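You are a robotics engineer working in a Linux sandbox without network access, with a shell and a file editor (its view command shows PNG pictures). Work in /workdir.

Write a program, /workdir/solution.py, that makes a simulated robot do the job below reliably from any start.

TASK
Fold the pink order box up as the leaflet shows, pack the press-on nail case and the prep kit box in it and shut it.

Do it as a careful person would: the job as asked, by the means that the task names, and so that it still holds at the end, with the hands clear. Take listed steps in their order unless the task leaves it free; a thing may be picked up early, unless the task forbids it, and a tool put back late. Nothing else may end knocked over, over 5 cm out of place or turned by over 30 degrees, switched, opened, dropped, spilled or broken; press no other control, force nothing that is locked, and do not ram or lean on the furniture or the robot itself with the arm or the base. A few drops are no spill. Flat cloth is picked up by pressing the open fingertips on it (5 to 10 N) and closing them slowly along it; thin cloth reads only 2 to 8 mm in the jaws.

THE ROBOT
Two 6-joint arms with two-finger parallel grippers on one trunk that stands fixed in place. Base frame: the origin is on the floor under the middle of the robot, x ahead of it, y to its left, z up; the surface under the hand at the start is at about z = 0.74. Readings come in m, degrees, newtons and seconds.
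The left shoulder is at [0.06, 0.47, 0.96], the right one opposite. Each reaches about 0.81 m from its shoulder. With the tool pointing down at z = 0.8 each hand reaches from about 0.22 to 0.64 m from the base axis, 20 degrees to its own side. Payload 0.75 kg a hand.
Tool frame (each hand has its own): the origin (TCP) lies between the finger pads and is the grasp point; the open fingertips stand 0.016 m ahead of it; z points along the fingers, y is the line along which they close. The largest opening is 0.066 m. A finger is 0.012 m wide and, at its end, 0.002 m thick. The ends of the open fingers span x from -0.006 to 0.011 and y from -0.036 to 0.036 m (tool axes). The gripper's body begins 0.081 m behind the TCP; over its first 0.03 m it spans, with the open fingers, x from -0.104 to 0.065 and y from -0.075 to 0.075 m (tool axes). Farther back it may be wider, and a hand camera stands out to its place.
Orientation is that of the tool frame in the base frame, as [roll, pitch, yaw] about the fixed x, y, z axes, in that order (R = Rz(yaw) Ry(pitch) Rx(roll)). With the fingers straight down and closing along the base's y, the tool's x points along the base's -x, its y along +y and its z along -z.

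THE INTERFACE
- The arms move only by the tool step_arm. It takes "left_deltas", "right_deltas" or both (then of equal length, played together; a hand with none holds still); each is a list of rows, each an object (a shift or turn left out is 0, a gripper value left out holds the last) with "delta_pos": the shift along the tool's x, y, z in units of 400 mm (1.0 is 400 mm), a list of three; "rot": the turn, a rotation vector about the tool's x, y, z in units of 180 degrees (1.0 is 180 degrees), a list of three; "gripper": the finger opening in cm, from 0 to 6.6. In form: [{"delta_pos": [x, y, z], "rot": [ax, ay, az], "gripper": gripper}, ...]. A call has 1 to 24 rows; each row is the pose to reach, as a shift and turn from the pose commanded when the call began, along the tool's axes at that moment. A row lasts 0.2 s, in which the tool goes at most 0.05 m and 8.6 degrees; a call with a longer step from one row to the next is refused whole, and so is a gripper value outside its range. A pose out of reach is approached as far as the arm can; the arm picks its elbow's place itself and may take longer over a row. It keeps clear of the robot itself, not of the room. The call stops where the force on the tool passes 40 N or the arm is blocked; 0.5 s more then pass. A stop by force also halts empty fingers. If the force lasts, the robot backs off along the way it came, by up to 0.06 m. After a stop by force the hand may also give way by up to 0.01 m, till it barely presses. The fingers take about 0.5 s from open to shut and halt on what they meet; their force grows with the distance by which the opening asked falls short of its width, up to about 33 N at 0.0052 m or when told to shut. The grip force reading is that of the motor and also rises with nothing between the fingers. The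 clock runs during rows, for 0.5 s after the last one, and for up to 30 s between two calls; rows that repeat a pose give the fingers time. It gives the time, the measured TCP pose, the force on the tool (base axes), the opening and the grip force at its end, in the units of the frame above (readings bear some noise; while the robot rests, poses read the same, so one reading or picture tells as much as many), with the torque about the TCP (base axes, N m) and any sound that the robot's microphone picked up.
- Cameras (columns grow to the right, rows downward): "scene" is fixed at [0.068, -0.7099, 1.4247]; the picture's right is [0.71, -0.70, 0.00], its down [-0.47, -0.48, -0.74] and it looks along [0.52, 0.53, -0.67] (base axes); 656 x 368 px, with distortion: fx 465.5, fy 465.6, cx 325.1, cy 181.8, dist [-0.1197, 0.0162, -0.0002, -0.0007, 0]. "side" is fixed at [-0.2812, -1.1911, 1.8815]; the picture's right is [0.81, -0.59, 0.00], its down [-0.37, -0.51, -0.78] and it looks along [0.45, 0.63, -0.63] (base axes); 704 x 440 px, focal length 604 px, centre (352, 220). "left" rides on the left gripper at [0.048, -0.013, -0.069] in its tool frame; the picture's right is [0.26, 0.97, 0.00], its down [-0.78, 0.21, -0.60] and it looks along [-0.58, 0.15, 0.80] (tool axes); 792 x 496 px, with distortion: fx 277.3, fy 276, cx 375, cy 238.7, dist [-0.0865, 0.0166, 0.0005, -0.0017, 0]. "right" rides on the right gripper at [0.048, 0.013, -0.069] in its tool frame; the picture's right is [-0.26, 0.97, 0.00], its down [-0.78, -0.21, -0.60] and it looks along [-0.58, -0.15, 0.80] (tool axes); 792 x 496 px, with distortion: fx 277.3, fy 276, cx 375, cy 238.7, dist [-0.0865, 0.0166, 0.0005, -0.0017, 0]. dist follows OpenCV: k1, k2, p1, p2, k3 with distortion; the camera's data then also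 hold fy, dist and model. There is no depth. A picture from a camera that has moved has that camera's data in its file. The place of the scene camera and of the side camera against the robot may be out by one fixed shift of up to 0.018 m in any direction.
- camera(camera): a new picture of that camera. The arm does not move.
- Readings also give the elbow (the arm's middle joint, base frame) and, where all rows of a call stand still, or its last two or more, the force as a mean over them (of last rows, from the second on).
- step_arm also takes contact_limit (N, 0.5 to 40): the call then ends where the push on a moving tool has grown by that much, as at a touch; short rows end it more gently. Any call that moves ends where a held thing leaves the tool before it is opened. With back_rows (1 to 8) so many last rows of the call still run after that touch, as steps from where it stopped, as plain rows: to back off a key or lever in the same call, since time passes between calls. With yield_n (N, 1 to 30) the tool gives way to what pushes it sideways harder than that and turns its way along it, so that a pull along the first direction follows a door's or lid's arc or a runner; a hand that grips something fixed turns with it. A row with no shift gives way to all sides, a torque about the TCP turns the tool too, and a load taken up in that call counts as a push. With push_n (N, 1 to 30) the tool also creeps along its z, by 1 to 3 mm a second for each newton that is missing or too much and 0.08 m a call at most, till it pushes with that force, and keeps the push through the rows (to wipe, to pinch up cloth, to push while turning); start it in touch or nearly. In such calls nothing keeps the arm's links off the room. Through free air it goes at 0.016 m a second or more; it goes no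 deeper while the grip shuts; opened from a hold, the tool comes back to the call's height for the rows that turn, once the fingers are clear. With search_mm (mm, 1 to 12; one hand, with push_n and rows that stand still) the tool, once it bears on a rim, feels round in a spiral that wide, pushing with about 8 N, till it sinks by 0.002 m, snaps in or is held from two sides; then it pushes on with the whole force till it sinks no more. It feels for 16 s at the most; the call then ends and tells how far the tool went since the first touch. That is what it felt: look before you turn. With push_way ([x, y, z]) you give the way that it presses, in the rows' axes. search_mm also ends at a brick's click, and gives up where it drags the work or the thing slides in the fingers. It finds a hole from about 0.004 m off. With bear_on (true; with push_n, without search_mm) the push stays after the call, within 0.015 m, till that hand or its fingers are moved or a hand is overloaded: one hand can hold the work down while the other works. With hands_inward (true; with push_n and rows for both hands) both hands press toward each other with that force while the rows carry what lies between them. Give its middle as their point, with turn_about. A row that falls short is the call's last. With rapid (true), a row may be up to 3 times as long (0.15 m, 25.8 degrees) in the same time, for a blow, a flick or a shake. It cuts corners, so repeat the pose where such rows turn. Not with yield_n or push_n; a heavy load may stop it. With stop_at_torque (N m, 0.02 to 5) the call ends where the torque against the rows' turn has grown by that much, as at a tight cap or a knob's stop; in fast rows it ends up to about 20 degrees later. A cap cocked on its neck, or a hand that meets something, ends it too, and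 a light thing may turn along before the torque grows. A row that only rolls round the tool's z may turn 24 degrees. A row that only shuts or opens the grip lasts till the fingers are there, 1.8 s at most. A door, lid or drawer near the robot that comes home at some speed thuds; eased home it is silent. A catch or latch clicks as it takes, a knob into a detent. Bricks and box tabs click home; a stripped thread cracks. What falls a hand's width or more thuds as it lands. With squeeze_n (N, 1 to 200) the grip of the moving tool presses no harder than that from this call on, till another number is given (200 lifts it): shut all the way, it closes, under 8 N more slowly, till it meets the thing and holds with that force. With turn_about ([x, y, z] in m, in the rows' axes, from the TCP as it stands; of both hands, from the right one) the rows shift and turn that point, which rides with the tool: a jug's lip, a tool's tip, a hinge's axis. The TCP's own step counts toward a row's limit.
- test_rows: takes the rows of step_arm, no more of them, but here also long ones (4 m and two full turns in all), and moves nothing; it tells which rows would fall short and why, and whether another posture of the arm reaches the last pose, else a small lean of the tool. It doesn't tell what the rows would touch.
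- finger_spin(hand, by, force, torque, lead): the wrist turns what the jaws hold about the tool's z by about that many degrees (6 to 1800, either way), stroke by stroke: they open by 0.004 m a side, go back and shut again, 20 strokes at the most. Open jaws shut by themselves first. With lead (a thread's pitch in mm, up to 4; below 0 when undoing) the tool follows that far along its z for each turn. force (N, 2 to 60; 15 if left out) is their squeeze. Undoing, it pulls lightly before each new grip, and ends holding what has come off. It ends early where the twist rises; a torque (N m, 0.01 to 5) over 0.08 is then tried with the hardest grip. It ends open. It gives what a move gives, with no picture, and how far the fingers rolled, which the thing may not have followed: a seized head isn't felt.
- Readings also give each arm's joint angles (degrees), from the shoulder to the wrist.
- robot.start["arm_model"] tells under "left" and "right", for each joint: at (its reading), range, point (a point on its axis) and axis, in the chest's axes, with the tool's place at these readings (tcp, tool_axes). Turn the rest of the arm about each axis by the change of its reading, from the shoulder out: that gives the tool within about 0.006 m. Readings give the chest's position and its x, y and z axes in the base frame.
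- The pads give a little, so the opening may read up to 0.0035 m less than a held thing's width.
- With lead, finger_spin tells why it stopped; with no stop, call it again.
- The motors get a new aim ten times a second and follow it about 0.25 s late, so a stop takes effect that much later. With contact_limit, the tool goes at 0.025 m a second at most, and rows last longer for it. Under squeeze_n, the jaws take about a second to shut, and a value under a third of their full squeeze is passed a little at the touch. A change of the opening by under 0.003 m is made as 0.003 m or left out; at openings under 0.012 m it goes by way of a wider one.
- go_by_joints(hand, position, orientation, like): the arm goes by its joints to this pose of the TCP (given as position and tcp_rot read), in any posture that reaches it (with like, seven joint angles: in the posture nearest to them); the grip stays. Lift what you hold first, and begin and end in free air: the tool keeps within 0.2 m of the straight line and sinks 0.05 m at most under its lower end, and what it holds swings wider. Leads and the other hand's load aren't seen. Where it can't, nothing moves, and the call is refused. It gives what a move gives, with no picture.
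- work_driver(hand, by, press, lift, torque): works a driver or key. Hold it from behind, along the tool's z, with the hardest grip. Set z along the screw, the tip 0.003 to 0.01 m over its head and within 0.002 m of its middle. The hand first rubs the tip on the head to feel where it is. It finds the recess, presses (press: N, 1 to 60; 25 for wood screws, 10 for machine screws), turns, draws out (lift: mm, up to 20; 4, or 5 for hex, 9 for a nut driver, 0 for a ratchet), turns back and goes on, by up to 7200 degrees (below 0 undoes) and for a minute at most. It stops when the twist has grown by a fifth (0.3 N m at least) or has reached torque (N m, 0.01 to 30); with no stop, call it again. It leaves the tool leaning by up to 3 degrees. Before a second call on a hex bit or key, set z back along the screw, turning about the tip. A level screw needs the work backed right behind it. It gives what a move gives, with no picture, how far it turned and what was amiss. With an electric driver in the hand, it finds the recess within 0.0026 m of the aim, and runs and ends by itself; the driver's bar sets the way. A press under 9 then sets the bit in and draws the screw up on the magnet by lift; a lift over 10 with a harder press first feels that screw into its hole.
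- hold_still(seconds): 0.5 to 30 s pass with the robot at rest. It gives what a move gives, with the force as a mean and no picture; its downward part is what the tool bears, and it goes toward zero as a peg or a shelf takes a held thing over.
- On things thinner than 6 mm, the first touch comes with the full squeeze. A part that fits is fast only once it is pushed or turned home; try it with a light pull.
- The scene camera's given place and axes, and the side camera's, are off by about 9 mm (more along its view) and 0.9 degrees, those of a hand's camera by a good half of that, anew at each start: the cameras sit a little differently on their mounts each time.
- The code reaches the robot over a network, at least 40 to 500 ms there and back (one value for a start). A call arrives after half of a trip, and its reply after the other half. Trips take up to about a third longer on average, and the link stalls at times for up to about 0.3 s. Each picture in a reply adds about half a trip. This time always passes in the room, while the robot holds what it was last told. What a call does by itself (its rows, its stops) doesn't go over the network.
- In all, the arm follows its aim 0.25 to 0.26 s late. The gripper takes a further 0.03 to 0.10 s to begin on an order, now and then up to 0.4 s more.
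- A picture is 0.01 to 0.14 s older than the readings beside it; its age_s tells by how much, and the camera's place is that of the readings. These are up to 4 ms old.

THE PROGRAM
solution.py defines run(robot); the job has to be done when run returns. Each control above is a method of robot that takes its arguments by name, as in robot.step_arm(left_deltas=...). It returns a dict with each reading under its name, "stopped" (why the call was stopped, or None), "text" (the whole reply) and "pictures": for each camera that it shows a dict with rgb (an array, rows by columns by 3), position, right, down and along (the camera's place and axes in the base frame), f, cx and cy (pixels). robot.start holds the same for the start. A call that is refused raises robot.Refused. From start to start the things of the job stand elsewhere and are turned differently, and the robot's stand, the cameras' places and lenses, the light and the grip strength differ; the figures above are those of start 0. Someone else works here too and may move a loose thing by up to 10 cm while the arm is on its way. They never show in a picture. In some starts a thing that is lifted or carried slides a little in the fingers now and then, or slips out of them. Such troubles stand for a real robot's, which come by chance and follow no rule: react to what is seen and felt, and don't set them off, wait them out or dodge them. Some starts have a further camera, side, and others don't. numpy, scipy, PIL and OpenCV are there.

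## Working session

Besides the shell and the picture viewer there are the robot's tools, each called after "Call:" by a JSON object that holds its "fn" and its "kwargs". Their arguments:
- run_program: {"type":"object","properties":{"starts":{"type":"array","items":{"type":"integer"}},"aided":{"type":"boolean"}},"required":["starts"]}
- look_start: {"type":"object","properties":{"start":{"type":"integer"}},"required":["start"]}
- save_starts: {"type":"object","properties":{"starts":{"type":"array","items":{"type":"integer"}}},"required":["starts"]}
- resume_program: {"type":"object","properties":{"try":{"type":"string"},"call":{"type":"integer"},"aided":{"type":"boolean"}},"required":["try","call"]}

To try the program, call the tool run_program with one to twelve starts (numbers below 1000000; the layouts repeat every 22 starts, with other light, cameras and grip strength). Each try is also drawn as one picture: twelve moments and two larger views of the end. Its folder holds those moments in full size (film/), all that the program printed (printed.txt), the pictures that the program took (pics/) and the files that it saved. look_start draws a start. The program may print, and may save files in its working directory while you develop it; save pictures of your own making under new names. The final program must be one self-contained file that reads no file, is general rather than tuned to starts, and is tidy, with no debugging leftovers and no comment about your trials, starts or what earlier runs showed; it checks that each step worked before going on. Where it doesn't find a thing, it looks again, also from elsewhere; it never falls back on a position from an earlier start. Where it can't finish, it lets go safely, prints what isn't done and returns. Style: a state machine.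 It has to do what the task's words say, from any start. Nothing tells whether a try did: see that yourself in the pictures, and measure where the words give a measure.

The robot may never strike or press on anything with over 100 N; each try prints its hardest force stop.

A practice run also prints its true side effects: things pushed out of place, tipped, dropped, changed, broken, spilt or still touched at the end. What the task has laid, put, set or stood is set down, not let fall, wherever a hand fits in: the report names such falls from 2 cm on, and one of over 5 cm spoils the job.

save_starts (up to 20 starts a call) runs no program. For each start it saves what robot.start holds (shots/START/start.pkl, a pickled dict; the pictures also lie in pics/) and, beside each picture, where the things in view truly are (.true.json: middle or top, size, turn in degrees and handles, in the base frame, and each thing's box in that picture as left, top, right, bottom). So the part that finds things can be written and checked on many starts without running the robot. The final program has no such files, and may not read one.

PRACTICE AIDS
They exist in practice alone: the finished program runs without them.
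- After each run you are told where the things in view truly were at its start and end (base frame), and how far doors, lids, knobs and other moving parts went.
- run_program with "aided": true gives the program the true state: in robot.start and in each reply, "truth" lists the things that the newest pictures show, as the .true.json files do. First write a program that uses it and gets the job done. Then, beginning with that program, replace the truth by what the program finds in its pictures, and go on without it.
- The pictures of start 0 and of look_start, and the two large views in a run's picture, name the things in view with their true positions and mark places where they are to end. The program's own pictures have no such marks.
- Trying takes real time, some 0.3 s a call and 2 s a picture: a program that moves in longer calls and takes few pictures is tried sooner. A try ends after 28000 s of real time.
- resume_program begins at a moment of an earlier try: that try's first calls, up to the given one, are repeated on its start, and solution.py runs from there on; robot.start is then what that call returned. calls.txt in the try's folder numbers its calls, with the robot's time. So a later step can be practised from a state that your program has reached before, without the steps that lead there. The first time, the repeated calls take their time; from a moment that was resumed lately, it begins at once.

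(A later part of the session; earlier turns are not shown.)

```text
truly, parts that move: pink order box right back ear turns from 90 (shut) to 0 (open) degrees: 0 at the start, -48.8 to 148.4 on the way, 89.5 at the end; pink order box left front ear turns from 90 (shut) to 0 (open) degrees: -0 at the start, -53 to 143.6 on the way, 89.6 at the end; pink order box right side turns from 90 (shut) to 0 (open) degrees: -0 at the start, -0 to 152 on the way, 89.4 at the end; pink order box right lid wing turns from 90 (shut) to 0 (open) degrees: 0 at the start, 0 to 155.9 on the way, 90.5 at the end; pink order box left side turns from 90 (shut) to 0 (open) degrees: -0 at the start, -0 to 153.2 on the way, 89.8 at the end; pink order box back wall turns from 90 (shut) to 0 (open) degrees: -0 at the start, -2 to 90.5 on the way, 87.8 at the end; pink order box lid turns from 90 (shut) to 0 (open) degrees: -0 at the start, -0.2 to 92.3 on the way, 92.2 at the end; pink order box right front ear turns from 90 (shut) to 0 (open) degrees: -0 at the start, -48.8 to 150.5 on the way, 89.6 at the end
The box is folded, packed and shut.

start 3: the program ran to its end; ended at 1159 s after 373 calls; force stops 0; side effects: none; picture: runs/064_start3/film.png
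truly, at the start (base frame, m): pink order box middle [0.338, -0.107, 0.741], turned -92.0 degrees; press-on nail case middle [0.287, 0.19, 0.754], turned -87.0 degrees; pink order box inside top [0.34, -0.107, 0.743], turned -92.0 degrees; prep kit box middle [0.361, 0.19, 0.754], turned -95.0 degrees; pink order box right back ear middle [0.427, -0.225, 0.741], turned to 0.0 degrees (shut 90.0, open 0.0); pink order box right side middle [0.335, -0.222, 0.741], turned to -0.0 degrees (shut 90.0, open 0.0); pink order box back wall middle [0.434, -0.11, 0.741], turned to -0.0 degrees (shut 90.0, open 0.0); order board middle [0.325, 0.19, 0.743], turned -90.0 degrees; pink order box right lid wing middle [0.523, -0.216, 0.741], turned to 0.0 degrees (shut 90.0, open 0.0); pink order box lid middle [0.524, -0.113, 0.741], turned to -0.0 degrees (shut 90.0, open 0.0); pink order box right front ear middle [0.242, -0.219, 0.741], turned to -0.0 degrees (shut 90.0, open 0.0); pink order box front wall middle [0.243, -0.104, 0.741], turned to -0.0 degrees (shut 90.0, open 0.0); pink order box left side middle [0.342, 0.008, 0.741], turned to -0.0 degrees (shut 90.0, open 0.0); pink order box left back ear middle [0.434, 0.005, 0.741], turned to 0.0 degrees (shut 90.0, open 0.0); pink order box wall top middle [0.211, -0.103, 0.741], turned to -0.0 degrees (shut 90.0, open 0.0); pink order box left front ear middle [0.249, 0.011, 0.741], turned to -0.0 degrees (shut 90.0, open 0.0)
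truly, at the end (base frame, m): pink order box middle [0.318, -0.107, 0.741], turned -180.0 degrees; press-on nail case middle [0.32, -0.092, 0.751], turned 180.0 degrees; pink order box inside top [0.318, -0.109, 0.743], turned -180.0 degrees; prep kit box middle [0.316, -0.146, 0.751], turned -180.0 degrees; pink order box wall top middle [0.318, -0.044, 0.799], turned to 87.1 degrees (shut 90.0, open 0.0); pink order box front wall middle [0.318, -0.04, 0.77], turned to 89.5 degrees (shut 90.0, open 0.0); pink order box inner wall middle [0.318, -0.047, 0.771], turned to 92.2 degrees (shut 90.0, open 0.0); pink order box back wall middle [0.318, -0.175, 0.77], turned to 88.0 degrees (shut 90.0, open 0.0); pink order box lid flap middle [0.318, -0.052, 0.768], turned to 84.7 degrees (shut 90.0, open 0.0); pink order box left front ear middle [0.375, -0.044, 0.77], turned to 89.6 degrees (shut 90.0, open 0.0); pink order box right front ear middle [0.261, -0.044, 0.77], turned to 89.6 degrees (shut 90.0, open 0.0); pink order box right back ear middle [0.261, -0.171, 0.77], turned to 89.5 degrees (shut 90.0, open 0.0); pink order box left back ear middle [0.375, -0.17, 0.77], turned to 89.5 degrees (shut 90.0, open 0.0); pink order box lid middle [0.318, -0.114, 0.795], turned to 95.1 degrees (shut 90.0, open 0.0); order board middle [0.326, 0.201, 0.743], turned -93.0 degrees; pink order box right lid wing middle [0.237, -0.112, 0.774], turned to 92.3 degrees (shut 90.0, open 0.0)
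truly, parts that move: pink order box right back ear turns from 90 (shut) to 0 (open) degrees: 0 at the start, -44.6 to 149.6 on the way, 89.5 at the end; pink order box right side turns from 90 (shut) to 0 (open) degrees: -0 at the start, -0 to 150.9 on the way, 90 at the end; pink order box back wall turns from 90 (shut) to 0 (open) degrees: -0 at the start, -1.3 to 90.5 on the way, 88 at the end; pink order box right lid wing turns from 90 (shut) to 0 (open) degrees: 0 at the start, 0 to 155.5 on the way, 92.3 at the end; pink order box lid turns from 90 (shut) to 0 (open) degrees: -0 at the start, -0.6 to 95.2 on the way, 95.1 at the end; pink order box right front ear turns from 90 (shut) to 0 (open) degrees: -0 at the start, -44.7 to 148.3 on the way, 89.6 at the end; pink order box front wall turns from 90 (shut) to 0 (open) degrees: -0 at the start, -0.6 to 90.4 on the way, 89.5 at the end; pink order box left side turns from 90 (shut) to 0 (open) degrees: -0 at the start, -0 to 151.9 on the way, 90 at the end
The box is folded, packed and shut.

start 7: the program ran to its end; ended at 1695 s after 556 calls; force stops 1, the hardest at 40 N; side effects: order board was pushed out of place; picture: runs/064_start7/film.png
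truly, at the start (base frame, m): pink order box middle [0.401, -0.261, 0.741], turned -86.0 degrees; press-on nail case middle [0.337, 0.04, 0.754], turned -87.0 degrees; pink order box inside top [0.403, -0.261, 0.743], turned -86.0 degrees; prep kit box middle [0.411, 0.04, 0.754], turned -95.0 degrees; order board middle [0.375, 0.04, 0.743], turned -90.0 degrees; pink order box right side middle [0.409, -0.376, 0.741], turned to -0.0 degrees (shut 90.0, open 0.0); pink order box right back ear middle [0.501, -0.37, 0.741], turned to 0.0 degrees (shut 90.0, open 0.0); pink order box left side middle [0.394, -0.146, 0.741], turned to -0.0 degrees (shut 90.0, open 0.0); pink order box left front ear middle [0.302, -0.152, 0.741], turned to -0.0 degrees (shut 90.0, open 0.0); pink order box right front ear middle [0.316, -0.382, 0.741], turned to -0.0 degrees (shut 90.0, open 0.0); pink order box back wall middle [0.497, -0.255, 0.741], turned to -0.0 degrees (shut 90.0, open 0.0); pink order box right lid wing middle [0.596, -0.352, 0.741], turned to 0.0 degrees (shut 90.0, open 0.0); pink order box left back ear middle [0.487, -0.14, 0.741], turned to 0.0 degrees (shut 90.0, open 0.0); pink order box front wall middle [0.306, -0.267, 0.741], turned to -0.0 degrees (shut 90.0, open 0.0); pink order box lid middle [0.586, -0.249, 0.741], turned to -0.0 degrees (shut 90.0, open 0.0); pink order box wall top middle [0.275, -0.269, 0.741], turned to -0.0 degrees (shut 90.0, open 0.0)
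truly, at the end (base frame, m): pink order box middle [0.347, -0.115, 0.741], turned -177.0 degrees; press-on nail case middle [0.35, -0.09, 0.751], turned -176.0 degrees; pink order box inside top [0.347, -0.117, 0.743], turned -177.0 degrees; prep kit box middle [0.351, -0.141, 0.751], turned -176.0 degrees; pink order box lid flap middle [0.344, -0.064, 0.823], turned to 93.0 degrees (shut 90.0, open 0.0); pink order box wall top middle [0.343, -0.052, 0.799], turned to 89.5 degrees (shut 90.0, open 0.0); pink order box lid middle [0.347, -0.129, 0.822], turned to 72.0 degrees (shut 90.0, open 0.0); pink order box back wall middle [0.35, -0.184, 0.77], turned to 85.6 degrees (shut 90.0, open 0.0); pink order box front wall middle [0.343, -0.048, 0.77], turned to 89.5 degrees (shut 90.0, open 0.0); pink order box right back ear middle [0.293, -0.182, 0.77], turned to 89.4 degrees (shut 90.0, open 0.0); pink order box inner wall middle [0.343, -0.056, 0.77], turned to 89.8 degrees (shut 90.0, open 0.0); pink order box left front ear middle [0.4, -0.049, 0.77], turned to 89.6 degrees (shut 90.0, open 0.0); pink order box left back ear middle [0.407, -0.176, 0.77], turned to 89.4 degrees (shut 90.0, open 0.0); pink order box right front ear middle [0.287, -0.055, 0.77], turned to 89.6 degrees (shut 90.0, open 0.0); pink order box right lid wing middle [0.266, -0.123, 0.804], turned to 94.1 degrees (shut 90.0, open 0.0); pink order box left lid wing middle [0.427, -0.114, 0.804], turned to 94.3 degrees (shut 90.0, open 0.0)
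truly, parts that move: pink order box right side turns from 90 (shut) to 0 (open) degrees: -0 at the start, -0 to 152 on the way, 90.8 at the end; pink order box right back ear turns from 90 (shut) to 0 (open) degrees: 0 at the start, -48.9 to 148.7 on the way, 89.4 at the end; pink order box left side turns from 90 (shut) to 0 (open) degrees: -0 at the start, -0 to 152.1 on the way, 90.9 at the end; pink order box left front ear turns from 90 (shut) to 0 (open) degrees: -0 at the start, -49.2 to 146.4 on the way, 89.6 at the end; pink order box right front ear turns from 90 (shut) to 0 (open) degrees: -0 at the start, -48.9 to 149.7 on the way, 89.6 at the end; pink order box back wall turns from 90 (shut) to 0 (open) degrees: -0 at the start, -1.5 to 90.5 on the way, 85.6 at the end; pink order box right lid wing turns from 90 (shut) to 0 (open) degrees: 0 at the start, 0 to 161.2 on the way, 94.1 at the end; pink order box left back ear turns from 90 (shut) to 0 (open) degrees: 0 at the start, -49.2 to 145 on the way, 89.4 at the end
Setback while trying to shut the lid: the fingers do not bear where they should
Setback while trying to shut the lid: stopped in row 13 (right hand): the force on the tool passed its limit at 40 N (the readings are from after the stop); the
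Setback while trying to shut the lid: the left arm cannot reach its place
Setback while trying to shut the lid: the left arm cannot reach its place
Setback while trying to shut the lid: the left arm cannot reach its place

start 14: the program ran to its end; ended at 1054 s after 391 calls; force stops 0; side effects: none; picture: runs/064_start14/film.png
truly, at the start (base frame, m): pink order box middle [0.324, -0.212, 0.741], turned -96.0 degrees; press-on nail case middle [0.287, 0.09, 0.754], turned -87.0 degrees; pink order box inside top [0.325, -0.212, 0.743], turned -96.0 degrees; prep kit box middle [0.361, 0.09, 0.754], turned -95.0 degrees; order board middle [0.325, 0.09, 0.743], turned -90.0 degrees; pink order box back wall middle [0.418, -0.222, 0.741], turned to -0.0 degrees (shut 90.0, open 0.0); pink order box right side middle [0.311, -0.326, 0.741], turned to -0.0 degrees (shut 90.0, open 0.0); pink order box right back ear middle [0.403, -0.336, 0.741], turned to 0.0 degrees (shut 90.0, open 0.0); pink order box front wall middle [0.229, -0.202, 0.741], turned to -0.0 degrees (shut 90.0, open 0.0); pink order box left side middle [0.336, -0.097, 0.741], turned to -0.0 degrees (shut 90.0, open 0.0); pink order box left back ear middle [0.428, -0.107, 0.741], turned to 0.0 degrees (shut 90.0, open 0.0); pink order box wall top middle [0.197, -0.198, 0.741], turned to -0.0 degrees (shut 90.0, open 0.0); pink order box right front ear middle [0.219, -0.316, 0.741], turned to -0.0 degrees (shut 90.0, open 0.0); pink order box lid middle [0.508, -0.231, 0.741], turned to -0.0 degrees (shut 90.0, open 0.0); pink order box left front ear middle [0.244, -0.087, 0.741], turned to -0.0 degrees (shut 90.0, open 0.0); pink order box inner wall middle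 [0.166, -0.195, 0.741], turned to -0.0 degrees (shut 90.0, open 0.0)
truly, at the end (base frame, m): pink order box middle [0.314, -0.114, 0.741], turned 179.0 degrees; press-on nail case middle [0.316, -0.098, 0.751], turned 179.0 degrees; pink order box inside top [0.314, -0.116, 0.743], turned 179.0 degrees; prep kit box middle [0.315, -0.151, 0.751], turned 179.0 degrees; pink order box wall top middle [0.316, -0.051, 0.799], turned to 89.4 degrees (shut 90.0, open 0.0); pink order box front wall middle [0.316, -0.048, 0.77], turned to 89.6 degrees (shut 90.0, open 0.0); pink order box back wall middle [0.313, -0.182, 0.77], turned to 87.8 degrees (shut 90.0, open 0.0); pink order box lid flap middle [0.315, -0.059, 0.775], turned to 86.4 degrees (shut 90.0, open 0.0); pink order box inner wall middle [0.315, -0.054, 0.77], turned to 91.0 degrees (shut 90.0, open 0.0); order board middle [0.324, 0.095, 0.743], turned -67.0 degrees; pink order box right front ear middle [0.258, -0.05, 0.77], turned to 89.6 degrees (shut 90.0, open 0.0); pink order box left back ear middle [0.371, -0.179, 0.77], turned to 89.5 degrees (shut 90.0, open 0.0); pink order box left front ear middle [0.373, -0.052, 0.77], turned to 89.6 degrees (shut 90.0, open 0.0); pink order box right back ear middle [0.256, -0.177, 0.77], turned to 89.5 degrees (shut 90.0, open 0.0); pink order box lid middle [0.314, -0.122, 0.798], turned to 92.2 degrees (shut 90.0, open 0.0); pink order box left lid wing middle [0.394, -0.12, 0.778], turned to 95.5 degrees (shut 90.0, open 0.0)
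truly, parts that move: pink order box back wall turns from 90 (shut) to 0 (open) degrees: -0 at the start, -1.4 to 90.5 on the way, 87.8 at the end; pink order box right side turns from 90 (shut) to 0 (open) degrees: -0 at the start, -0 to 151.5 on the way, 89.7 at the end; pink order box right back ear turns from 90 (shut) to 0 (open) degrees: 0 at the start, -47.1 to 149.7 on the way, 89.5 at the end; pink order box front wall turns from 90 (shut) to 0 (open) degrees: -0 at the start, -0.3 to 90.4 on the way, 89.6 at the end; pink order box left side turns from 90 (shut) to 0 (open) degrees: -0 at the start, -0 to 154.2 on the way, 89.7 at the end; pink order box left back ear turns from 90 (shut) to 0 (open) degrees: 0 at the start, -56.5 to 145.6 on the way, 89.5 at the end; pink order box wall top turns from 90 (shut) to 0 (open) degrees: -0 at the start, -0.1 to 98.3 on the way, 89.4 at the end; pink order box right front ear turns from 90 (shut) to 0 (open) degrees: -0 at the start, -47.1 to 149.5 on the way, 89.6 at the end
The box is folded, packed and shut.

start 15: the program ran to its end; ended at 1123 s after 401 calls; force stops 0; side effects: none; picture: runs/064_start15/film.png
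truly, at the start (base frame, m): pink order box middle [0.29, -0.211, 0.741], turned -95.0 degrees; press-on nail case middle [0.285, 0.096, 0.754], turned -86.0 degrees; pink order box inside top [0.292, -0.212, 0.743], turned -95.0 degrees; prep kit box middle [0.359, 0.098, 0.754], turned -94.0 degrees; order board middle [0.323, 0.097, 0.743], turned -89.0 degrees; pink order box right lid wing middle [0.469, -0.329, 0.741], turned to 0.0 degrees (shut 90.0, open 0.0); pink order box right back ear middle [0.373, -0.334, 0.741], turned to 0.0 degrees (shut 90.0, open 0.0); pink order box lid middle [0.475, -0.226, 0.741], turned to -0.0 degrees (shut 90.0, open 0.0); pink order box lid flap middle [0.56, -0.233, 0.741], turned to -0.0 degrees (shut 90.0, open 0.0); pink order box back wall middle [0.385, -0.219, 0.741], turned to -0.0 degrees (shut 90.0, open 0.0); pink order box left side middle [0.299, -0.097, 0.741], turned to -0.0 degrees (shut 90.0, open 0.0); pink order box left back ear middle [0.391, -0.104, 0.741], turned to 0.0 degrees (shut 90.0, open 0.0); pink order box right side middle [0.281, -0.326, 0.741], turned to -0.0 degrees (shut 90.0, open 0.0); pink order box left front ear middle [0.207, -0.089, 0.741], turned to -0.0 degrees (shut 90.0, open 0.0); pink order box left lid wing middle [0.486, -0.124, 0.741], turned to 0.0 degrees (shut 90.0, open 0.0); pink order box right front ear middle [0.188, -0.319, 0.741], turned to -0.0 degrees (shut 90.0, open 0.0)
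truly, at the end (base frame, m): pink order box middle [0.316, -0.114, 0.741], turned 179.0 degrees; press-on nail case middle [0.319, -0.1, 0.751], turned 179.0 degrees; pink order box inside top [0.316, -0.116, 0.743], turned 179.0 degrees; prep kit box middle [0.317, -0.153, 0.751], turned 178.0 degrees; pink order box wall top middle [0.317, -0.051, 0.799], turned to 89.3 degrees (shut 90.0, open 0.0); pink order box front wall middle [0.317, -0.048, 0.77], turned to 89.5 degrees (shut 90.0, open 0.0); pink order box lid flap middle [0.317, -0.059, 0.774], turned to 86.3 degrees (shut 90.0, open 0.0); pink order box back wall middle [0.315, -0.182, 0.77], turned to 87.8 degrees (shut 90.0, open 0.0); pink order box inner wall middle [0.317, -0.054, 0.77], turned to 91.2 degrees (shut 90.0, open 0.0); pink order box right front ear middle [0.26, -0.05, 0.77], turned to 89.6 degrees (shut 90.0, open 0.0); pink order box left front ear middle [0.374, -0.052, 0.77], turned to 89.6 degrees (shut 90.0, open 0.0); order board middle [0.317, 0.108, 0.743], turned -85.0 degrees; pink order box left back ear middle [0.372, -0.179, 0.77], turned to 89.5 degrees (shut 90.0, open 0.0); pink order box right back ear middle [0.257, -0.177, 0.77], turned to 89.5 degrees (shut 90.0, open 0.0); pink order box lid middle [0.316, -0.121, 0.798], turned to 92.3 degrees (shut 90.0, open 0.0); pink order box left lid wing middle [0.396, -0.12, 0.777], turned to 94.7 degrees (shut 90.0, open 0.0)
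truly, parts that move: pink order box right lid wing turns from 90 (shut) to 0 (open) degrees: 0 at the start, 0 to 159.4 on the way, 94.6 at the end; pink order box right back ear turns from 90 (shut) to 0 (open) degrees: 0 at the start, -49.8 to 148.6 on the way, 89.5 at the end; pink order box lid turns from 90 (shut) to 0 (open) degrees: -0 at the start, -0.2 to 92.3 on the way, 92.3 at the end; pink order box lid flap turns from 90 (shut) to 0 (open) degrees: -0 at the start, -1.3 to 97.8 on the way, 86.3 at the end; pink order box back wall turns from 90 (shut) to 0 (open) degrees: -0 at the start, -1.4 to 90.5 on the way, 87.8 at the end; pink order box left side turns from 90 (shut) to 0 (open) degrees: -0 at the start, -0 to 152.6 on the way, 89.8 at the end; pink order box left back ear turns from 90 (shut) to 0 (open) degrees: 0 at the start, -51.2 to 145.4 on the way, 89.5 at the end; pink order box right side turns from 90 (shut) to 0 (open) degrees: -0 at the start, -0 to 152.3 on the way, 89.9 at the end
The box is folded, packed and shut.

start 17: the program ran to its end; ended at 1134 s after 380 calls; force stops 0; side effects: none; picture: runs/064_start17/film.png
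truly, at the start (base frame, m): pink order box middle [0.412, -0.2, 0.741], turned -95.0 degrees; press-on nail case middle [0.337, 0.09, 0.754], turned -87.0 degrees; pink order box inside top [0.414, -0.2, 0.743], turned -95.0 degrees; prep kit box middle [0.411, 0.09, 0.754], turned -95.0 degrees; pink order box right side middle [0.403, -0.315, 0.741], turned to -0.0 degrees (shut 90.0, open 0.0); pink order box right front ear middle [0.31, -0.307, 0.741], turned to -0.0 degrees (shut 90.0, open 0.0); pink order box right back ear middle [0.495, -0.322, 0.741], turned to 0.0 degrees (shut 90.0, open 0.0); order board middle [0.375, 0.09, 0.743], turned -90.0 degrees; pink order box front wall middle [0.317, -0.192, 0.741], turned to -0.0 degrees (shut 90.0, open 0.0); pink order box left front ear middle [0.329, -0.078, 0.741], turned to -0.0 degrees (shut 90.0, open 0.0); pink order box back wall middle [0.507, -0.208, 0.741], turned to -0.0 degrees (shut 90.0, open 0.0); pink order box wall top middle [0.285, -0.19, 0.741], turned to -0.0 degrees (shut 90.0, open 0.0); pink order box inner wall middle [0.254, -0.187, 0.741], turned to -0.0 degrees (shut 90.0, open 0.0); pink order box right lid wing middle [0.591, -0.318, 0.741], turned to 0.0 degrees (shut 90.0, open 0.0); pink order box left side middle [0.422, -0.085, 0.741], turned to -0.0 degrees (shut 90.0, open 0.0); pink order box lid middle [0.597, -0.215, 0.741], turned to -0.0 degrees (shut 90.0, open 0.0)
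truly, at the end (base frame, m): pink order box middle [0.315, -0.116, 0.741], turned 180.0 degrees; press-on nail case middle [0.315, -0.097, 0.751], turned 179.0 degrees; pink order box inside top [0.315, -0.118, 0.743], turned 180.0 degrees; prep kit box middle [0.316, -0.153, 0.751], turned -179.0 degrees; pink order box wall top middle [0.315, -0.052, 0.799], turned to 88.8 degrees (shut 90.0, open 0.0); pink order box front wall middle [0.315, -0.049, 0.77], turned to 89.6 degrees (shut 90.0, open 0.0); pink order box lid flap middle [0.315, -0.06, 0.774], turned to 86.3 degrees (shut 90.0, open 0.0); pink order box inner wall middle [0.315, -0.056, 0.771], turned to 91.6 degrees (shut 90.0, open 0.0); pink order box back wall middle [0.314, -0.184, 0.77], turned to 87.8 degrees (shut 90.0, open 0.0); pink order box right front ear middle [0.259, -0.052, 0.77], turned to 89.6 degrees (shut 90.0, open 0.0); pink order box left front ear middle [0.373, -0.053, 0.77], turned to 89.6 degrees (shut 90.0, open 0.0); pink order box left back ear middle [0.371, -0.18, 0.77], turned to 89.5 degrees (shut 90.0, open 0.0); pink order box right back ear middle [0.257, -0.179, 0.77], turned to 89.5 degrees (shut 90.0, open 0.0); order board middle [0.381, 0.099, 0.743], turned -62.0 degrees; pink order box lid middle [0.315, -0.123, 0.798], turned to 92.3 degrees (shut 90.0, open 0.0); pink order box left lid wing middle [0.396, -0.121, 0.777], turned to 92.6 degrees (shut 90.0, open 0.0)
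truly, parts that move: pink order box right side turns from 90 (shut) to 0 (open) degrees: -0 at the start, -0 to 152.3 on the way, 90.5 at the end; pink order box right front ear turns from 90 (shut) to 0 (open) degrees: -0 at the start, -49.8 to 150.2 on the way, 89.6 at the end; pink order box right back ear turns from 90 (shut) to 0 (open) degrees: 0 at the start, -49.8 to 148.5 on the way, 89.5 at the end; pink order box front wall turns from 90 (shut) to 0 (open) degrees: -0 at the start, -1.8 to 90.5 on the way, 89.6 at the end; pink order box left front ear turns from 90 (shut) to 0 (open) degrees: -0 at the start, -53 to 144.1 on the way, 89.6 at the end; pink order box back wall turns from 90 (shut) to 0 (open) degrees: -0 at the start, -1.4 to 90.5 on the way, 87.8 at the end; pink order box wall top turns from 90 (shut) to 0 (open) degrees: -0 at the start, -0.1 to 98.5 on the way, 88.8 at the end; pink order box inner wall turns from 90 (shut) to 0 (open) degrees: -0 at the start, -0 to 109.3 on the way, 91.6 at the end
The box is folded, packed and shut.

start 18: the program ran to its end; ended at 1098 s after 406 calls; force stops 0; side effects: order kit is still touched; picture: runs/064_start18/film.png
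truly, at the start (base frame, m): pink order box middle [0.345, -0.159, 0.741], turned -86.0 degrees; press-on nail case middle [0.287, 0.14, 0.754], turned -87.0 degrees; pink order box inside top [0.347, -0.158, 0.743], turned -86.0 degrees; prep kit box middle [0.361, 0.14, 0.754], turned -95.0 degrees; order board middle [0.325, 0.14, 0.743], turned -90.0 degrees; pink order box left side middle [0.336, -0.044, 0.741], turned to -0.0 degrees (shut 90.0, open 0.0); pink order box left back ear middle [0.429, -0.037, 0.741], turned to 0.0 degrees (shut 90.0, open 0.0); pink order box front wall middle [0.25, -0.166, 0.741], turned to -0.0 degrees (shut 90.0, open 0.0); pink order box left front ear middle [0.244, -0.051, 0.741], turned to -0.0 degrees (shut 90.0, open 0.0); pink order box wall top middle [0.219, -0.169, 0.741], turned to -0.0 degrees (shut 90.0, open 0.0); pink order box back wall middle [0.44, -0.151, 0.741], turned to -0.0 degrees (shut 90.0, open 0.0); pink order box right side middle [0.354, -0.273, 0.741], turned to -0.0 degrees (shut 90.0, open 0.0); pink order box inner wall middle [0.187, -0.171, 0.741], turned to -0.0 degrees (shut 90.0, open 0.0); pink order box right front ear middle [0.262, -0.281, 0.741], turned to -0.0 degrees (shut 90.0, open 0.0); pink order box right back ear middle [0.447, -0.266, 0.741], turned to 0.0 degrees (shut 90.0, open 0.0); pink order box left lid wing middle [0.525, -0.041, 0.741], turned to 0.0 degrees (shut 90.0, open 0.0)
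truly, at the end (base frame, m): pink order box middle [0.314, -0.003, 0.742], turned -89.0 degrees; press-on nail case middle [0.309, 0.214, 0.754], turned -96.0 degrees; pink order box inside top [0.316, -0.003, 0.743], turned -89.0 degrees; prep kit box middle [0.37, 0.211, 0.795], turned -133.0 degrees; order board middle [0.351, 0.174, 0.743], turned -93.0 degrees; pink order box left side middle [0.312, 0.083, 0.77], turned to 89.8 degrees (shut 90.0, open 0.0); pink order box left back ear middle [0.378, 0.056, 0.77], turned to 84.8 degrees (shut 90.0, open 0.0); pink order box left front ear middle [0.249, 0.052, 0.77], turned to 89.6 degrees (shut 90.0, open 0.0); pink order box right side middle [0.316, -0.09, 0.77], turned to 90.0 degrees (shut 90.0, open 0.0); pink order box right back ear middle [0.38, -0.059, 0.77], turned to 87.1 degrees (shut 90.0, open 0.0); pink order box right front ear middle [0.252, -0.062, 0.77], turned to 89.6 degrees (shut 90.0, open 0.0); pink order box right lid wing middle [0.497, -0.079, 0.788], turned to 93.2 degrees (shut 90.0, open 0.0); pink order box inner wall middle [0.254, -0.005, 0.77], turned to 87.5 degrees (shut 90.0, open 0.0); pink order box front wall middle [0.247, -0.005, 0.77], turned to 89.5 degrees (shut 90.0, open 0.0); pink order box wall top middle [0.25, -0.005, 0.798], turned to 91.8 degrees (shut 90.0, open 0.0); pink order box left lid wing middle [0.493, 0.079, 0.787], turned to 103.4 degrees (shut 90.0, open 0.0)
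truly, parts that move: pink order box left side turns from 90 (shut) to 0 (open) degrees: -0 at the start, -0 to 152.8 on the way, 89.8 at the end; pink order box left back ear turns from 90 (shut) to 0 (open) degrees: 0 at the start, -51.6 to 145.6 on the way, 84.8 at the end; pink order box front wall turns from 90 (shut) to 0 (open) degrees: -0 at the start, -1.3 to 90.5 on the way, 89.5 at the end; pink order box left front ear turns from 90 (shut) to 0 (open) degrees: -0 at the start, -51.7 to 145 on the way, 89.6 at the end; pink order box wall top turns from 90 (shut) to 0 (open) degrees: -0 at the start, -0.2 to 98.2 on the way, 91.8 at the end; pink order box back wall turns from 90 (shut) to 0 (open) degrees: -0 at the start, -3 to 90.3 on the way, 12.2 at the end; pink order box right side turns from 90 (shut) to 0 (open) degrees: -0 at the start, -0 to 151.1 on the way, 90 at the end; pink order box inner wall turns from 90 (shut) to 0 (open) degrees: -0 at the start, -0.9 to 108.2 on the way, 87.5 at the end
Setback while trying to fold the inner wall down and lock it: the fingers do not bear where they should
Setback while trying to pack the nail case and the prep kit box: a finger stands on the nail case
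Setback while trying to pack the nail case and the prep kit box: a finger stands on the nail case
Setback while trying to pack the nail case and the prep kit box: a finger stands on the nail case
Setback while trying to pack the nail case and the prep kit box: a finger stands on the nail case
Setback while trying to pack the nail case and the prep kit box: a finger stands on the nail case

start 20: the program ran to its end; ended at 1059 s after 360 calls; force stops 0; side effects: none; picture: runs/064_start20/film.png
truly, at the start (base frame, m): pink order box middle [0.387, -0.202, 0.741], turned -90.0 degrees; press-on nail case middle [0.337, 0.09, 0.754], turned -87.0 degrees; pink order box inside top [0.389, -0.202, 0.743], turned -90.0 degrees; prep kit box middle [0.411, 0.09, 0.754], turned -95.0 degrees; order board middle [0.375, 0.09, 0.743], turned -90.0 degrees; pink order box left side middle [0.386, -0.087, 0.741], turned to -0.0 degrees (shut 90.0, open 0.0); pink order box left front ear middle [0.293, -0.088, 0.741], turned to -0.0 degrees (shut 90.0, open 0.0); pink order box left back ear middle [0.479, -0.086, 0.741], turned to 0.0 degrees (shut 90.0, open 0.0); pink order box right side middle [0.388, -0.317, 0.741], turned to -0.0 degrees (shut 90.0, open 0.0); pink order box right back ear middle [0.481, -0.316, 0.741], turned to 0.0 degrees (shut 90.0, open 0.0); pink order box right front ear middle [0.295, -0.318, 0.741], turned to -0.0 degrees (shut 90.0, open 0.0); pink order box back wall middle [0.482, -0.201, 0.741], turned to -0.0 degrees (shut 90.0, open 0.0); pink order box right lid wing middle [0.576, -0.304, 0.741], turned to 0.0 degrees (shut 90.0, open 0.0); pink order box front wall middle [0.292, -0.203, 0.741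], turned to -0.0 degrees (shut 90.0, open 0.0); pink order box left lid wing middle [0.574, -0.097, 0.741], turned to 0.0 degrees (shut 90.0, open 0.0); pink order box wall top middle [0.26, -0.203, 0.741], turned to -0.0 degrees (shut 90.0, open 0.0)
truly, at the end (base frame, m): pink order box middle [0.315, -0.118, 0.741], turned -180.0 degrees; press-on nail case middle [0.319, -0.102, 0.751], turned -178.0 degrees; pink order box inside top [0.315, -0.12, 0.743], turned -180.0 degrees; prep kit box middle [0.32, -0.156, 0.751], turned -177.0 degrees; pink order box wall top middle [0.315, -0.055, 0.798], turned to 91.9 degrees (shut 90.0, open 0.0); pink order box front wall middle [0.315, -0.051, 0.77], turned to 89.5 degrees (shut 90.0, open 0.0); pink order box back wall middle [0.315, -0.186, 0.77], turned to 87.8 degrees (shut 90.0, open 0.0); pink order box lid flap middle [0.315, -0.062, 0.774], turned to 86.3 degrees (shut 90.0, open 0.0); pink order box inner wall middle [0.315, -0.058, 0.77], turned to 88.6 degrees (shut 90.0, open 0.0); pink order box left front ear middle [0.372, -0.054, 0.77], turned to 89.6 degrees (shut 90.0, open 0.0); pink order box right front ear middle [0.257, -0.055, 0.77], turned to 89.6 degrees (shut 90.0, open 0.0); pink order box left back ear middle [0.373, -0.181, 0.77], turned to 89.5 degrees (shut 90.0, open 0.0); pink order box right back ear middle [0.258, -0.182, 0.77], turned to 89.5 degrees (shut 90.0, open 0.0); order board middle [0.377, 0.099, 0.743], turned -87.0 degrees; pink order box lid middle [0.315, -0.125, 0.798], turned to 92.3 degrees (shut 90.0, open 0.0); pink order box left lid wing middle [0.395, -0.122, 0.777], turned to 94.5 degrees (shut 90.0, open 0.0)
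truly, parts that move: pink order box left side turns from 90 (shut) to 0 (open) degrees: -0 at the start, -0 to 151.6 on the way, 90 at the end; pink order box left front ear turns from 90 (shut) to 0 (open) degrees: -0 at the start, -47.5 to 144.8 on the way, 89.6 at the end; pink order box left back ear turns from 90 (shut) to 0 (open) degrees: 0 at the start, -47.5 to 145.5 on the way, 89.5 at the end; pink order box right side turns from 90 (shut) to 0 (open) degrees: -0 at the start, -0 to 150.5 on the way, 89.9 at the end; pink order box right back ear turns from 90 (shut) to 0 (open) degrees: 0 at the start, -43.4 to 148.7 on the way, 89.5 at the end; pink order box right front ear turns from 90 (shut) to 0 (open) degrees: -0 at the start, -43.4 to 149.1 on the way, 89.6 at the end; pink order box back wall turns from 90 (shut) to 0 (open) degrees: -0 at the start, -1.8 to 90.5 on the way, 87.8 at the end; pink order box right lid wing turns from 90 (shut) to 0 (open) degrees: 0 at the start, 0 to 158.2 on the way, 94 at the end
The box is folded, packed and shut.
```

```bash
cd /workdir; cat /tmp/ev2.txt | tail -15 | cut -c1-150; grep -n "MOVED" runs/064*/log.txt | cut -c1-200; sed -n '/STEP INNER_WALL 1/,$p' runs/064_start18/log.txt | grep -v "^\[[0-9 ]*\] LOOK" | cut -c1-200 | head -70
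```

```text
lid          70 n  4 mean -6.8 sd 5.0 [-13.0 -1.7]
side        -40 n  3 mean -0.6 sd 0.3 [-1.0 -0.3]
side         70 n 61 mean +0.2 sd 0.9 [-1.7 +2.5]
wall top    -40 n 12 mean +0.4 sd 0.8 [-0.4 +2.1]
wall top     10 n  2 mean -20.7 sd 1.4 [-22.2 -19.3]
wall top     70 n 18 mean -2.7 sd 10.3 [-43.7 +3.2]
wing        -40 n 44 mean +0.5 sd 0.6 [-0.4 +1.9]
wing         70 n 20 mean +0.4 sd 1.4 [-1.7 +2.8]
063/4/179 FRONT claim ['fw', 'wt', 'iw']: over+137
063/4/217 INNER moved: [1.3 0.6] rfe+9
063/4/252 WINGS claim ['bw', 'lid', 'f']: f-58
063/4/268 WINGS claim ['bw', 'lid', 'f']: f-51
063/4/382 TIDY moved: [4.9 1.2] 
063/6/184 FRONT claim ['fw', 'wt', 'iw']: over+136
063/6/253 WINGS claim ['bw', 'lid', 'f']: f-60
runs/064_start14/log.txt:16:[17 44] MOVED press-on nail case [-38.   0.  11.] -> [-37.  -9.  11.]
runs/064_start14/log.txt:17:[17 44] MOVED prep kit box [36.  0. 11.] -> [35.  9. 11.]
runs/064_start17/log.txt:49:[132 440] MOVED press-on nail case [-38.  -7.  11.] -> [-34. -16.  11.]
runs/064_start17/log.txt:50:[132 440] MOVED prep kit box [35.  6. 11.] -> [33. 15. 11.]
runs/064_start18/log.txt:17:[17 38] MOVED prep kit box [36.  0. 11.] -> [ 43. -30.  11.]
runs/064_start18/log.txt:50:[159 486] MOVED prep kit box [ 43. -30.  11.] -> [ 43. -33.  21.]
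runs/064_start18/log.txt:51:[167 503] MOVED prep kit box [ 41. -37.  22.] -> [ 39. -33.  11.]
runs/064_start18/log.txt:54:[181 541] MOVED prep kit box [ 39. -34.  11.] -> [ 40. -39.  21.]
runs/064_start18/log.txt:55:[187 553] MOVED prep kit box [ 37. -44.  21.] -> [ 24. -43.  42.]
runs/064_start18/log.txt:56:[190 565] MOVED prep kit box [ 24. -43.  42.] -> [ 24. -58.  83.]
runs/064_start18/log.txt:57:[192 572] MOVED prep kit box [ 24. -57.  83.] -> [-46. -52. 169.]
runs/064_start18/log.txt:60:[196 578] MOVED prep kit box [-46. -51. 169.] -> [-54. -77. 165.]
runs/064_start18/log.txt:61:[200 591] MOVED prep kit box [-54. -77. 165.] -> [ 47. -19.  82.]
runs/064_start18/log.txt:62:[201 592] MOVED prep kit box [ 47. -19.  82.] -> [ 54. -25.  13.]
runs/064_start18/log.txt:63:[202 594] MOVED prep kit box [ 54. -25.  13.] -> [ 53. -28.  22.]
runs/064_start18/log.txt:64:[208 606] MOVED prep kit box [ 50. -34.  22.] -> [ 38. -35.  42.]
runs/064_start18/log.txt:65:[211 618] MOVED prep kit box [ 38. -35.  42.] -> [ 36. -49.  83.]
runs/064_start18/log.txt:66:[213 625] MOVED prep kit box [ 36. -49.  84.] -> [-57. -41. 170.]
runs/064_start18/log.txt:69:[217 631] MOVED prep kit box [-57. -41. 170.] -> [-67. -63. 161.]
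runs/064_start18/log.txt:70:[220 641] MOVED press-on nail case [-37.   2.  11.] -> [-45.  36.  11.]
runs/064_start18/log.txt:71:[223 648] MOVED prep kit box [-67. -63. 161.] -> [-56. -13. 169.]
runs/064_start18/log.txt:74:[229 662] MOVED prep kit box [-56. -13. 169.] -> [19. 43. 82.]
runs/064_start18/log.txt:75:[230 663] MOVED prep kit box [19. 43. 82.] -> [24. 38. 22.]
runs/064_start18/log.txt:76:[237 678] MOVED prep kit box [20. 29. 21.] -> [ 9. 31. 42.]
runs/064_start18/log.txt:77:[238 684] MOVED prep kit box [ 9. 31. 42.] -> [   7. -118.   66.]
runs/064_start18/log.txt:78:[240 690] MOVED prep kit box [   8. -119.   66.] -> [ 7. 16. 85.]
runs/064_start18/log.txt:79:[242 697] MOVED prep kit box [ 7. 17. 85.] -> [-65.  22. 171.]
runs/064_start18/log.txt:83:[248 712] MOVED prep kit box [-65.  22. 171.] -> [15. 29. 81.]
runs/064_start18/log.txt:84:[249 713] MOVED prep kit box [15. 29. 81.] -> [16. 29. 19.]
runs/064_start18/log.txt:85:[258 729] MOVED prep kit box [16. 29. 19.] -> [ 12. -91.  41.]
runs/064_start18/log.txt:90:[271 758] MOVED prep kit box [ 10. -83.  46.] -> [  1. -37. 147.]
runs/064_start18/log.txt:91:[272 763] MOVED prep kit box [  1. -37. 147.] -> [-67.   9. 171.]
runs/064_start18/log.txt:94:[276 774] MOVED prep kit box [-67.   9. 171.] -> [  6. -76. 126.]
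runs/064_start18/log.txt:95:[277 775] MOVED prep kit box [  6. -76. 126.] -> [ 11. -81.  49.]
runs/064_start18/log.txt:96:[278 777] MOVED prep kit box [ 11. -81.  49.] -> [ 10. -93.  48.]
runs/064_start18/log.txt:97:[279 778] MOVED prep kit box [ 10. -93.  48.] -> [  8. -91.  94.]
runs/064_start18/log.txt:98:[282 786] MOVED prep kit box [  8. -91.  94.] -> [  9. -93.  51.]
runs/064_start18/log.txt:99:[294 818] MOVED prep kit box [  8. -91.  46.] -> [ 10. -83.  49.]
runs/064_start18/log.txt:100:[295 819] MOVED prep kit box [ 10. -83.  49.] -> [  9. -82. 106.]
runs/064_start18/log.txt:101:[296 825] MOVED prep kit box [  9. -82. 106.] -> [-67.   4. 168.]
runs/064_start18/log.txt:105:[300 834] MOVED prep kit box [-68.   8. 171.] -> [  4. -76. 128.]
runs/064_start18/log.txt:106:[301 836] MOVED prep kit box [  4. -76. 128.] -> [  9. -81.  58.]
runs/064_start18/log.txt:107:[302 843] MOVED prep kit box [  9. -81.  58.] -> [  8. -93.  57.]
runs/064_start18/log.txt:108:[303 848] MOVED prep kit box [  8. -93.  57.] -> [-122. -166.   60.]
runs/064_start18/log.txt:109:[305 850] MOVED prep kit box [-121. -168.   58.] -> [-131. -168.   56.]
runs/064_start18/log.txt:110:[306 852] MOVED prep kit box [-131. -168.   56.] -> [-132. -165.  111.]
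runs/064_start18/log.txt:111:[307 855] MOVED prep kit box [-132. -165.  111.] -> [ 47.  12. 169.]
runs/064_start18/log.txt:114:[311 864] MOVED prep kit box [ 47.  12. 169.] -> [186.  28.  19.]
runs/064_start18/log.txt:115:[313 867] MOVED prep kit box [187.  28.  20.] -> [186. -21.  19.]
runs/064_start18/log.txt:116:[316 872] MOVED prep kit box [186. -23.  23.] -> [186. -31.  30.]
runs/064_start18/log.txt:117:[319 892] MOVED prep kit box [186. -31.  30.] -> [184.  -2.  80.]
runs/064_start18/log.txt:118:[322 902] MOVED prep kit box [184.  -2.  80.] -> [ 51.  11. 169.]
runs/064_start18/log.txt:121:[325 906] MOVED prep kit box [ 51.  11. 169.] -> [ 106. -135.   61.]
runs/064_start18/log.txt:122:[329 917] MOVED prep kit box [ 106. -135.   61.] -> [ 114. -150.   43.]
runs/064_start18/log.txt:123:[336 944] MOVED prep kit box [ 114. -153.   41.] -> [ 105. -149.   55.]
runs/064_start18/log.txt:124:[337 950] MOVED prep kit box [ 105. -149.   55.] -> [ 44.  -5. 184.]
[245 698] STEP INNER_WALL 1 real 1108
[248 712] MOVED prep kit box [-65.  22. 171.] -> [15. 29. 81.]
[249 713] MOVED prep kit box [15. 29. 81.] -> [16. 29. 19.]
[258 729] MOVED prep kit box [16. 29. 19.] -> [ 12. -91.  41.]
[260 733] ODD inner_wall1464/pinch1086 {'heard': 'click, click'}
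[267 748] PRINT Setback while trying to fold the inner wall down and lock it: the fingers do not bear where they should
[267 748] SETBACK at  true (347.0 -35.0 -94.0) fw=90 wt=90 iw=89 ls=90 rs=90 lfe=90 rfe=90 lbe=85 rbe=86
[270 752] STEP INNER_WALL 2 real 1208
[271 758] MOVED prep kit box [ 10. -83.  46.] -> [  1. -37. 147.]
[272 763] MOVED prep kit box [  1. -37. 147.] -> [-67.   9. 171.]
[275 764] STEP BACK_WALL 1 real 1230
[276 774] MOVED prep kit box [-67.   9. 171.] -> [  6. -76. 126.]
[277 775] MOVED prep kit box [  6. -76. 126.] -> [ 11. -81.  49.]
[278 777] MOVED prep kit box [ 11. -81.  49.] -> [ 10. -93.  48.]
[279 778] MOVED prep kit box [ 10. -93.  48.] -> [  8. -91.  94.]
[282 786] MOVED prep kit box [  8. -91.  94.] -> [  9. -93.  51.]
[294 818] MOVED prep kit box [  8. -91.  46.] -> [ 10. -83.  49.]
[295 819] MOVED prep kit box [ 10. -83.  49.] -> [  9. -82. 106.]
[296 825] MOVED prep kit box [  9. -82. 106.] -> [-67.   4. 168.]
[299 826] STEP BACK_WALL 2 real 1367
[299 826] STEP WINGS 1 real 1367
[300 834] MOVED prep kit box [-68.   8. 171.] -> [  4. -76. 128.]
[301 836] MOVED prep kit box [  4. -76. 128.] -> [  9. -81.  58.]
[302 843] MOVED prep kit box [  9. -81.  58.] -> [  8. -93.  57.]
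[303 848] MOVED prep kit box [  8. -93.  57.] -> [-122. -166.   60.]
[305 850] MOVED prep kit box [-121. -168.   58.] -> [-131. -168.   56.]
[306 852] MOVED prep kit box [-131. -168.   56.] -> [-132. -165.  111.]
[307 855] MOVED prep kit box [-132. -165.  111.] -> [ 47.  12. 169.]
[309 855] STEP WINGS 2 real 1417
[311 864] MOVED prep kit box [ 47.  12. 169.] -> [186.  28.  19.]
[313 867] MOVED prep kit box [187.  28.  20.] -> [186. -21.  19.]
[316 872] MOVED prep kit box [186. -23.  23.] -> [186. -31.  30.]
[319 892] MOVED prep kit box [186. -31.  30.] -> [184.  -2.  80.]
[322 902] MOVED prep kit box [184.  -2.  80.] -> [ 51.  11. 169.]
[324 902] STEP WINGS 3 real 1489
[325 906] MOVED prep kit box [ 51.  11. 169.] -> [ 106. -135.   61.]
[329 917] MOVED prep kit box [ 106. -135.   61.] -> [ 114. -150.   43.]
[336 944] MOVED prep kit box [ 114. -153.   41.] -> [ 105. -149.   55.]
[337 950] MOVED prep kit box [ 105. -149.   55.] -> [ 44.  -5. 184.]
[340 951] STEP WINGS 4 real 1576
[340 951] STEP PACK 1 real 1576
[345 967] FIND nail case (306.2 219.4 -7.0) true (306.1 220.8 -6.7)
[347 969] FIND nail case (306.3 220.4 -6.0) true (306.1 220.8 -6.7)
[349 971] FIND nail case (306.1 219.4 -7.0) true (306.1 220.8 -6.7)
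[350 973] PRINT Setback while trying to pack the nail case and the prep kit box: a finger stands on the nail case
[350 973] SETBACK at  true (313.0 0.0 3.0) fw=90 wt=92 iw=88 bw=12 f=51 ls=90 rs=90 lfe=90 rfe=90 lbe=85 rbe=87 lw=104 rw=93
[352 976] STEP PACK 2 real 1607
[361 1000] FIND nail case (308.6 218.6 -6.0) true (309.1 218.8 -6.7)
[363 1002] FIND nail case (308.5 217.6 -6.0) true (309.1 218.8 -6.7)
[364 1004] PRINT Setback while trying to pack the nail case and the prep kit box: a finger stands on the nail case
[364 1004] SETBACK at  true (314.0 -1.0 3.0) fw=90 wt=92 iw=88 bw=12 f=51 ls=90 rs=90 lfe=90 rfe=90 lbe=85 rbe=87 lw=104 rw=93
[366 1007] STEP PACK 3 real 1646
[375 1031] FIND nail case (310.9 216.9 -6.0) true (311.0 216.7 -6.7)
[377 1033] FIND nail case (310.8 215.9 -7.0) true (311.0 216.7 -6.7)
[378 1035] PRINT Setback while trying to pack the nail case and the prep kit box: a finger stands on the nail case
[378 1035] SETBACK at  true (314.0 -1.0 2.0) fw=90 wt=92 iw=88 bw=12 f=51 ls=90 rs=90 lfe=90 rfe=90 lbe=85 rbe=87 lw=104 rw=93
[380 1038] STEP PACK 4 real 1682
[389 1062] FIND nail case (311.8 215.7 -7.0) true (312.0 216.7 -6.7)
[391 1064] FIND nail case (310.8 215.9 -7.0) true (312.0 216.7 -6.7)
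[392 1066] PRINT Setback while trying to pack the nail case and the prep kit box: a finger stands on the nail case
[392 1066] SETBACK at  true (314.0 -2.0 2.0) fw=90 wt=92 iw=88 bw=12 f=51 ls=90 rs=90 lfe=90 rfe=90 lbe=85 rbe=87 lw=103 rw=93
[394 1069] STEP PACK 5 real 1722
[403 1094] FIND nail case (313.1 214.1 -7.0) true (313.0 214.7 -6.7)
[405 1096] FIND nail case (313.1 214.1 -7.0) true (313.0 214.7 -6.7)
[406 1098] PRINT Setback while trying to pack the nail case and the prep kit box: a finger stands on the nail case
[406 1098] SETBACK at  true (314.0 -3.0 1.0) fw=90 wt=92 iw=88 bw=12 f=51 ls=90 rs=90 lfe=90 rfe=90 lbe=85 rbe=87 lw=103 rw=93
[406 1098] STOP
[406 1098] END (314.0 -3.0 1.0) fw=90 wt=92 iw=88 bw=12 f=51 ls=90 rs=90 lfe=90 rfe=90 lbe=85 rbe=87 lw=103 rw=93 real 1758
```

```bash
cd /workdir; sed -n '/STEP SHUT 1/,$p' runs/064_start7/log.txt | cut -c1-250
```

```text
[304 982] STEP SHUT 1 real 1362
[317 1022] LOOK true (314.5 -111.2 -89.6) fw=90 wt=88 iw=91 bw=12 f=53 ls=90 rs=90 lfe=90 rfe=90 lbe=85 rbe=87 lw=96 rw=94 | err (0.7 2.1 0.9)  sup 373/511 0.3s 
[317 1022] STEP SHUT 2 real 1403
[351 1111] PRINT Setback while trying to shut the lid: the fingers do not bear where they should
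[351 1111] SETBACK at  true (321.0 -83.0 -90.0) fw=90 wt=87 iw=92 bw=33 lid=59 f=89 ls=90 rs=90 lfe=90 rfe=90 lbe=85 rbe=88 lw=95 rw=94
[353 1115] STEP SHUT 3 real 1544
[357 1128] LOOK true (319.8 -82.3 -90.6) fw=90 wt=87 iw=92 bw=45 lid=39 f=58 ls=90 rs=90 lfe=90 rfe=90 lbe=87 rbe=88 lw=95 rw=94 | err (-0.7 1.4 0.8) bw-3 lid+3 f-8 sup 167/252 3.3s 
[368 1161] LOOK true (316.5 -111.3 -89.6) fw=90 wt=87 iw=92 bw=45 lid=39 f=58 ls=90 rs=90 lfe=90 rfe=90 lbe=87 rbe=88 lw=95 rw=94 | err (-2.2 2.8 0.1) fw+5 iw-5 bw-5 lid+6 f-6 lfe-5 rfe-5 sup 242/402 0.3s 
[368 1161] STEP SHUT 4 real 1591
[399 1246] LOOK true (318.8 -81.3 -90.6) fw=90 wt=87 iw=92 bw=45 lid=39 f=58 ls=90 rs=90 lfe=90 rfe=90 lbe=87 rbe=88 lw=95 rw=94 | err (-1.1 1.8 0.2) wt+3 bw-3 lid+3 f-8 sup 162/251 2.9s 
[399 1246] STEP SHUT 5 real 1693
[410 1279] LOOK true (315.5 -111.2 -90.6) fw=90 wt=87 iw=93 bw=45 lid=39 f=58 ls=90 rs=90 lfe=90 rfe=90 lbe=87 rbe=87 lw=95 rw=94 | err (-1.4 2.8 0.8) fw+5 iw-5 bw-4 lid+5 f-6 lfe-5 rfe-5 sup 243/402 0.3s 
[410 1279] STEP SHUT 6 real 1725
[440 1362] LOOK true (316.5 -109.3 -90.6) fw=90 wt=90 iw=90 bw=47 lid=48 f=58 ls=90 rs=90 lfe=90 rfe=90 lbe=87 rbe=88 lw=94 rw=94 | err (0.6 2.1 0.9)  sup 138/273 3.0s 
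[440 1362] STEP SHUT 7 real 1838
[446 1388] ODD shut1628/regain_lid1670 {'stopped': 'stopped in row 13 (right hand): the force on the tool passed its limit at 40 N (the readings are from after the stop); the commanded pose is now the measured one'}
[446 1388] PRINT Setback while trying to shut the lid: stopped in row 13 (right hand): the force on the tool passed its limit at 40 N (the readings are from after the stop); the commanded pose is now the measured one
[446 1388] SETBACK at  true (328.0 -109.0 -88.0) fw=90 wt=89 iw=90 bw=73 lid=54 f=58 ls=90 rs=90 lfe=90 rfe=90 lbe=89 rbe=89 lw=94 rw=94
[449 1394] STEP SHUT 8 real 1870
[452 1400] LOOK true (326.6 -107.4 -88.6) fw=90 wt=89 iw=90 bw=51 lid=48 f=58 ls=90 rs=90 lfe=90 rfe=90 lbe=87 rbe=88 lw=94 rw=94 | err (1.4 1.5 0.6)  sup 152/274 2.7s 
[481 1485] LOOK true (333.5 -117.4 -87.6) fw=90 wt=89 iw=90 bw=86 lid=78 f=95 ls=91 rs=91 lfe=90 rfe=90 lbe=90 rbe=90 lw=94 rw=94 | err (0.3 2.5 0.9) f-34 lbe-5 rbe-3 lw-3 sup 241/320 3.2s 
[481 1485] STEP SHUT 9 real 1976
[501 1541] PRINT Setback while trying to shut the lid: the left arm cannot reach its place
[501 1541] SETBACK at  true (339.0 -113.0 -87.0) fw=90 wt=89 iw=90 bw=86 lid=72 f=93 ls=91 rs=91 lfe=90 rfe=90 lbe=89 rbe=89 lw=94 rw=94
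[501 1541] STEP SHUT 10 real 2043
[504 1547] LOOK true (337.5 -112.5 -87.6) fw=90 wt=89 iw=90 bw=86 lid=72 f=93 ls=91 rs=91 lfe=90 rfe=90 lbe=89 rbe=89 lw=94 rw=94 | err (-0.8 1.8 0.4) f-16 lbe-6 rbe-4 lw-4 sup 213/275 3.1s 
[524 1604] PRINT Setback while trying to shut the lid: the left arm cannot reach its place
[524 1604] SETBACK at  true (342.0 -106.0 -87.0) fw=90 wt=89 iw=90 bw=86 lid=72 f=93 ls=91 rs=91 lfe=90 rfe=90 lbe=89 rbe=89 lw=94 rw=94
[524 1604] STEP SHUT 11 real 2111
[527 1609] LOOK true (340.6 -105.5 -87.6) fw=90 wt=89 iw=90 bw=86 lid=72 f=93 ls=91 rs=91 lfe=90 rfe=90 lbe=89 rbe=89 lw=94 rw=94 | err (-0.3 2.3 0.1) f-15 lbe-7 rbe-5 lw-5 sup 211/280 3.2s 
[556 1693] LOOK true (345.5 -114.5 -87.6) fw=90 wt=90 iw=90 bw=86 lid=72 f=93 ls=91 rs=91 lfe=90 rfe=90 lbe=89 rbe=89 lw=94 rw=94 | err (0.2 1.3 0.4) bw-11 lid+12 f-45 lbe-7 rbe-6 lw-10 sup 183/264 3.0s 
[556 1693] STEP SHUT 12 real 2190
[556 1693] PRINT Setback while trying to shut the lid: the left arm cannot reach its place
[556 1693] SETBACK at  true (347.0 -115.0 -87.0) fw=90 wt=90 iw=90 bw=86 lid=72 f=93 ls=91 rs=91 lfe=90 rfe=90 lbe=89 rbe=89 lw=94 rw=94
[556 1693] STEP SHUT 13 real 2190
[556 1693] SETBACK at  true (347.0 -115.0 -87.0) fw=90 wt=90 iw=90 bw=86 lid=72 f=93 ls=91 rs=91 lfe=90 rfe=90 lbe=89 rbe=89 lw=94 rw=94
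[556 1693] STOP
[556 1693] END (347.0 -115.0 -87.0) fw=90 wt=90 iw=90 bw=86 lid=72 f=93 ls=91 rs=91 lfe=90 rfe=90 lbe=89 rbe=89 lw=94 rw=94 real 2190
```

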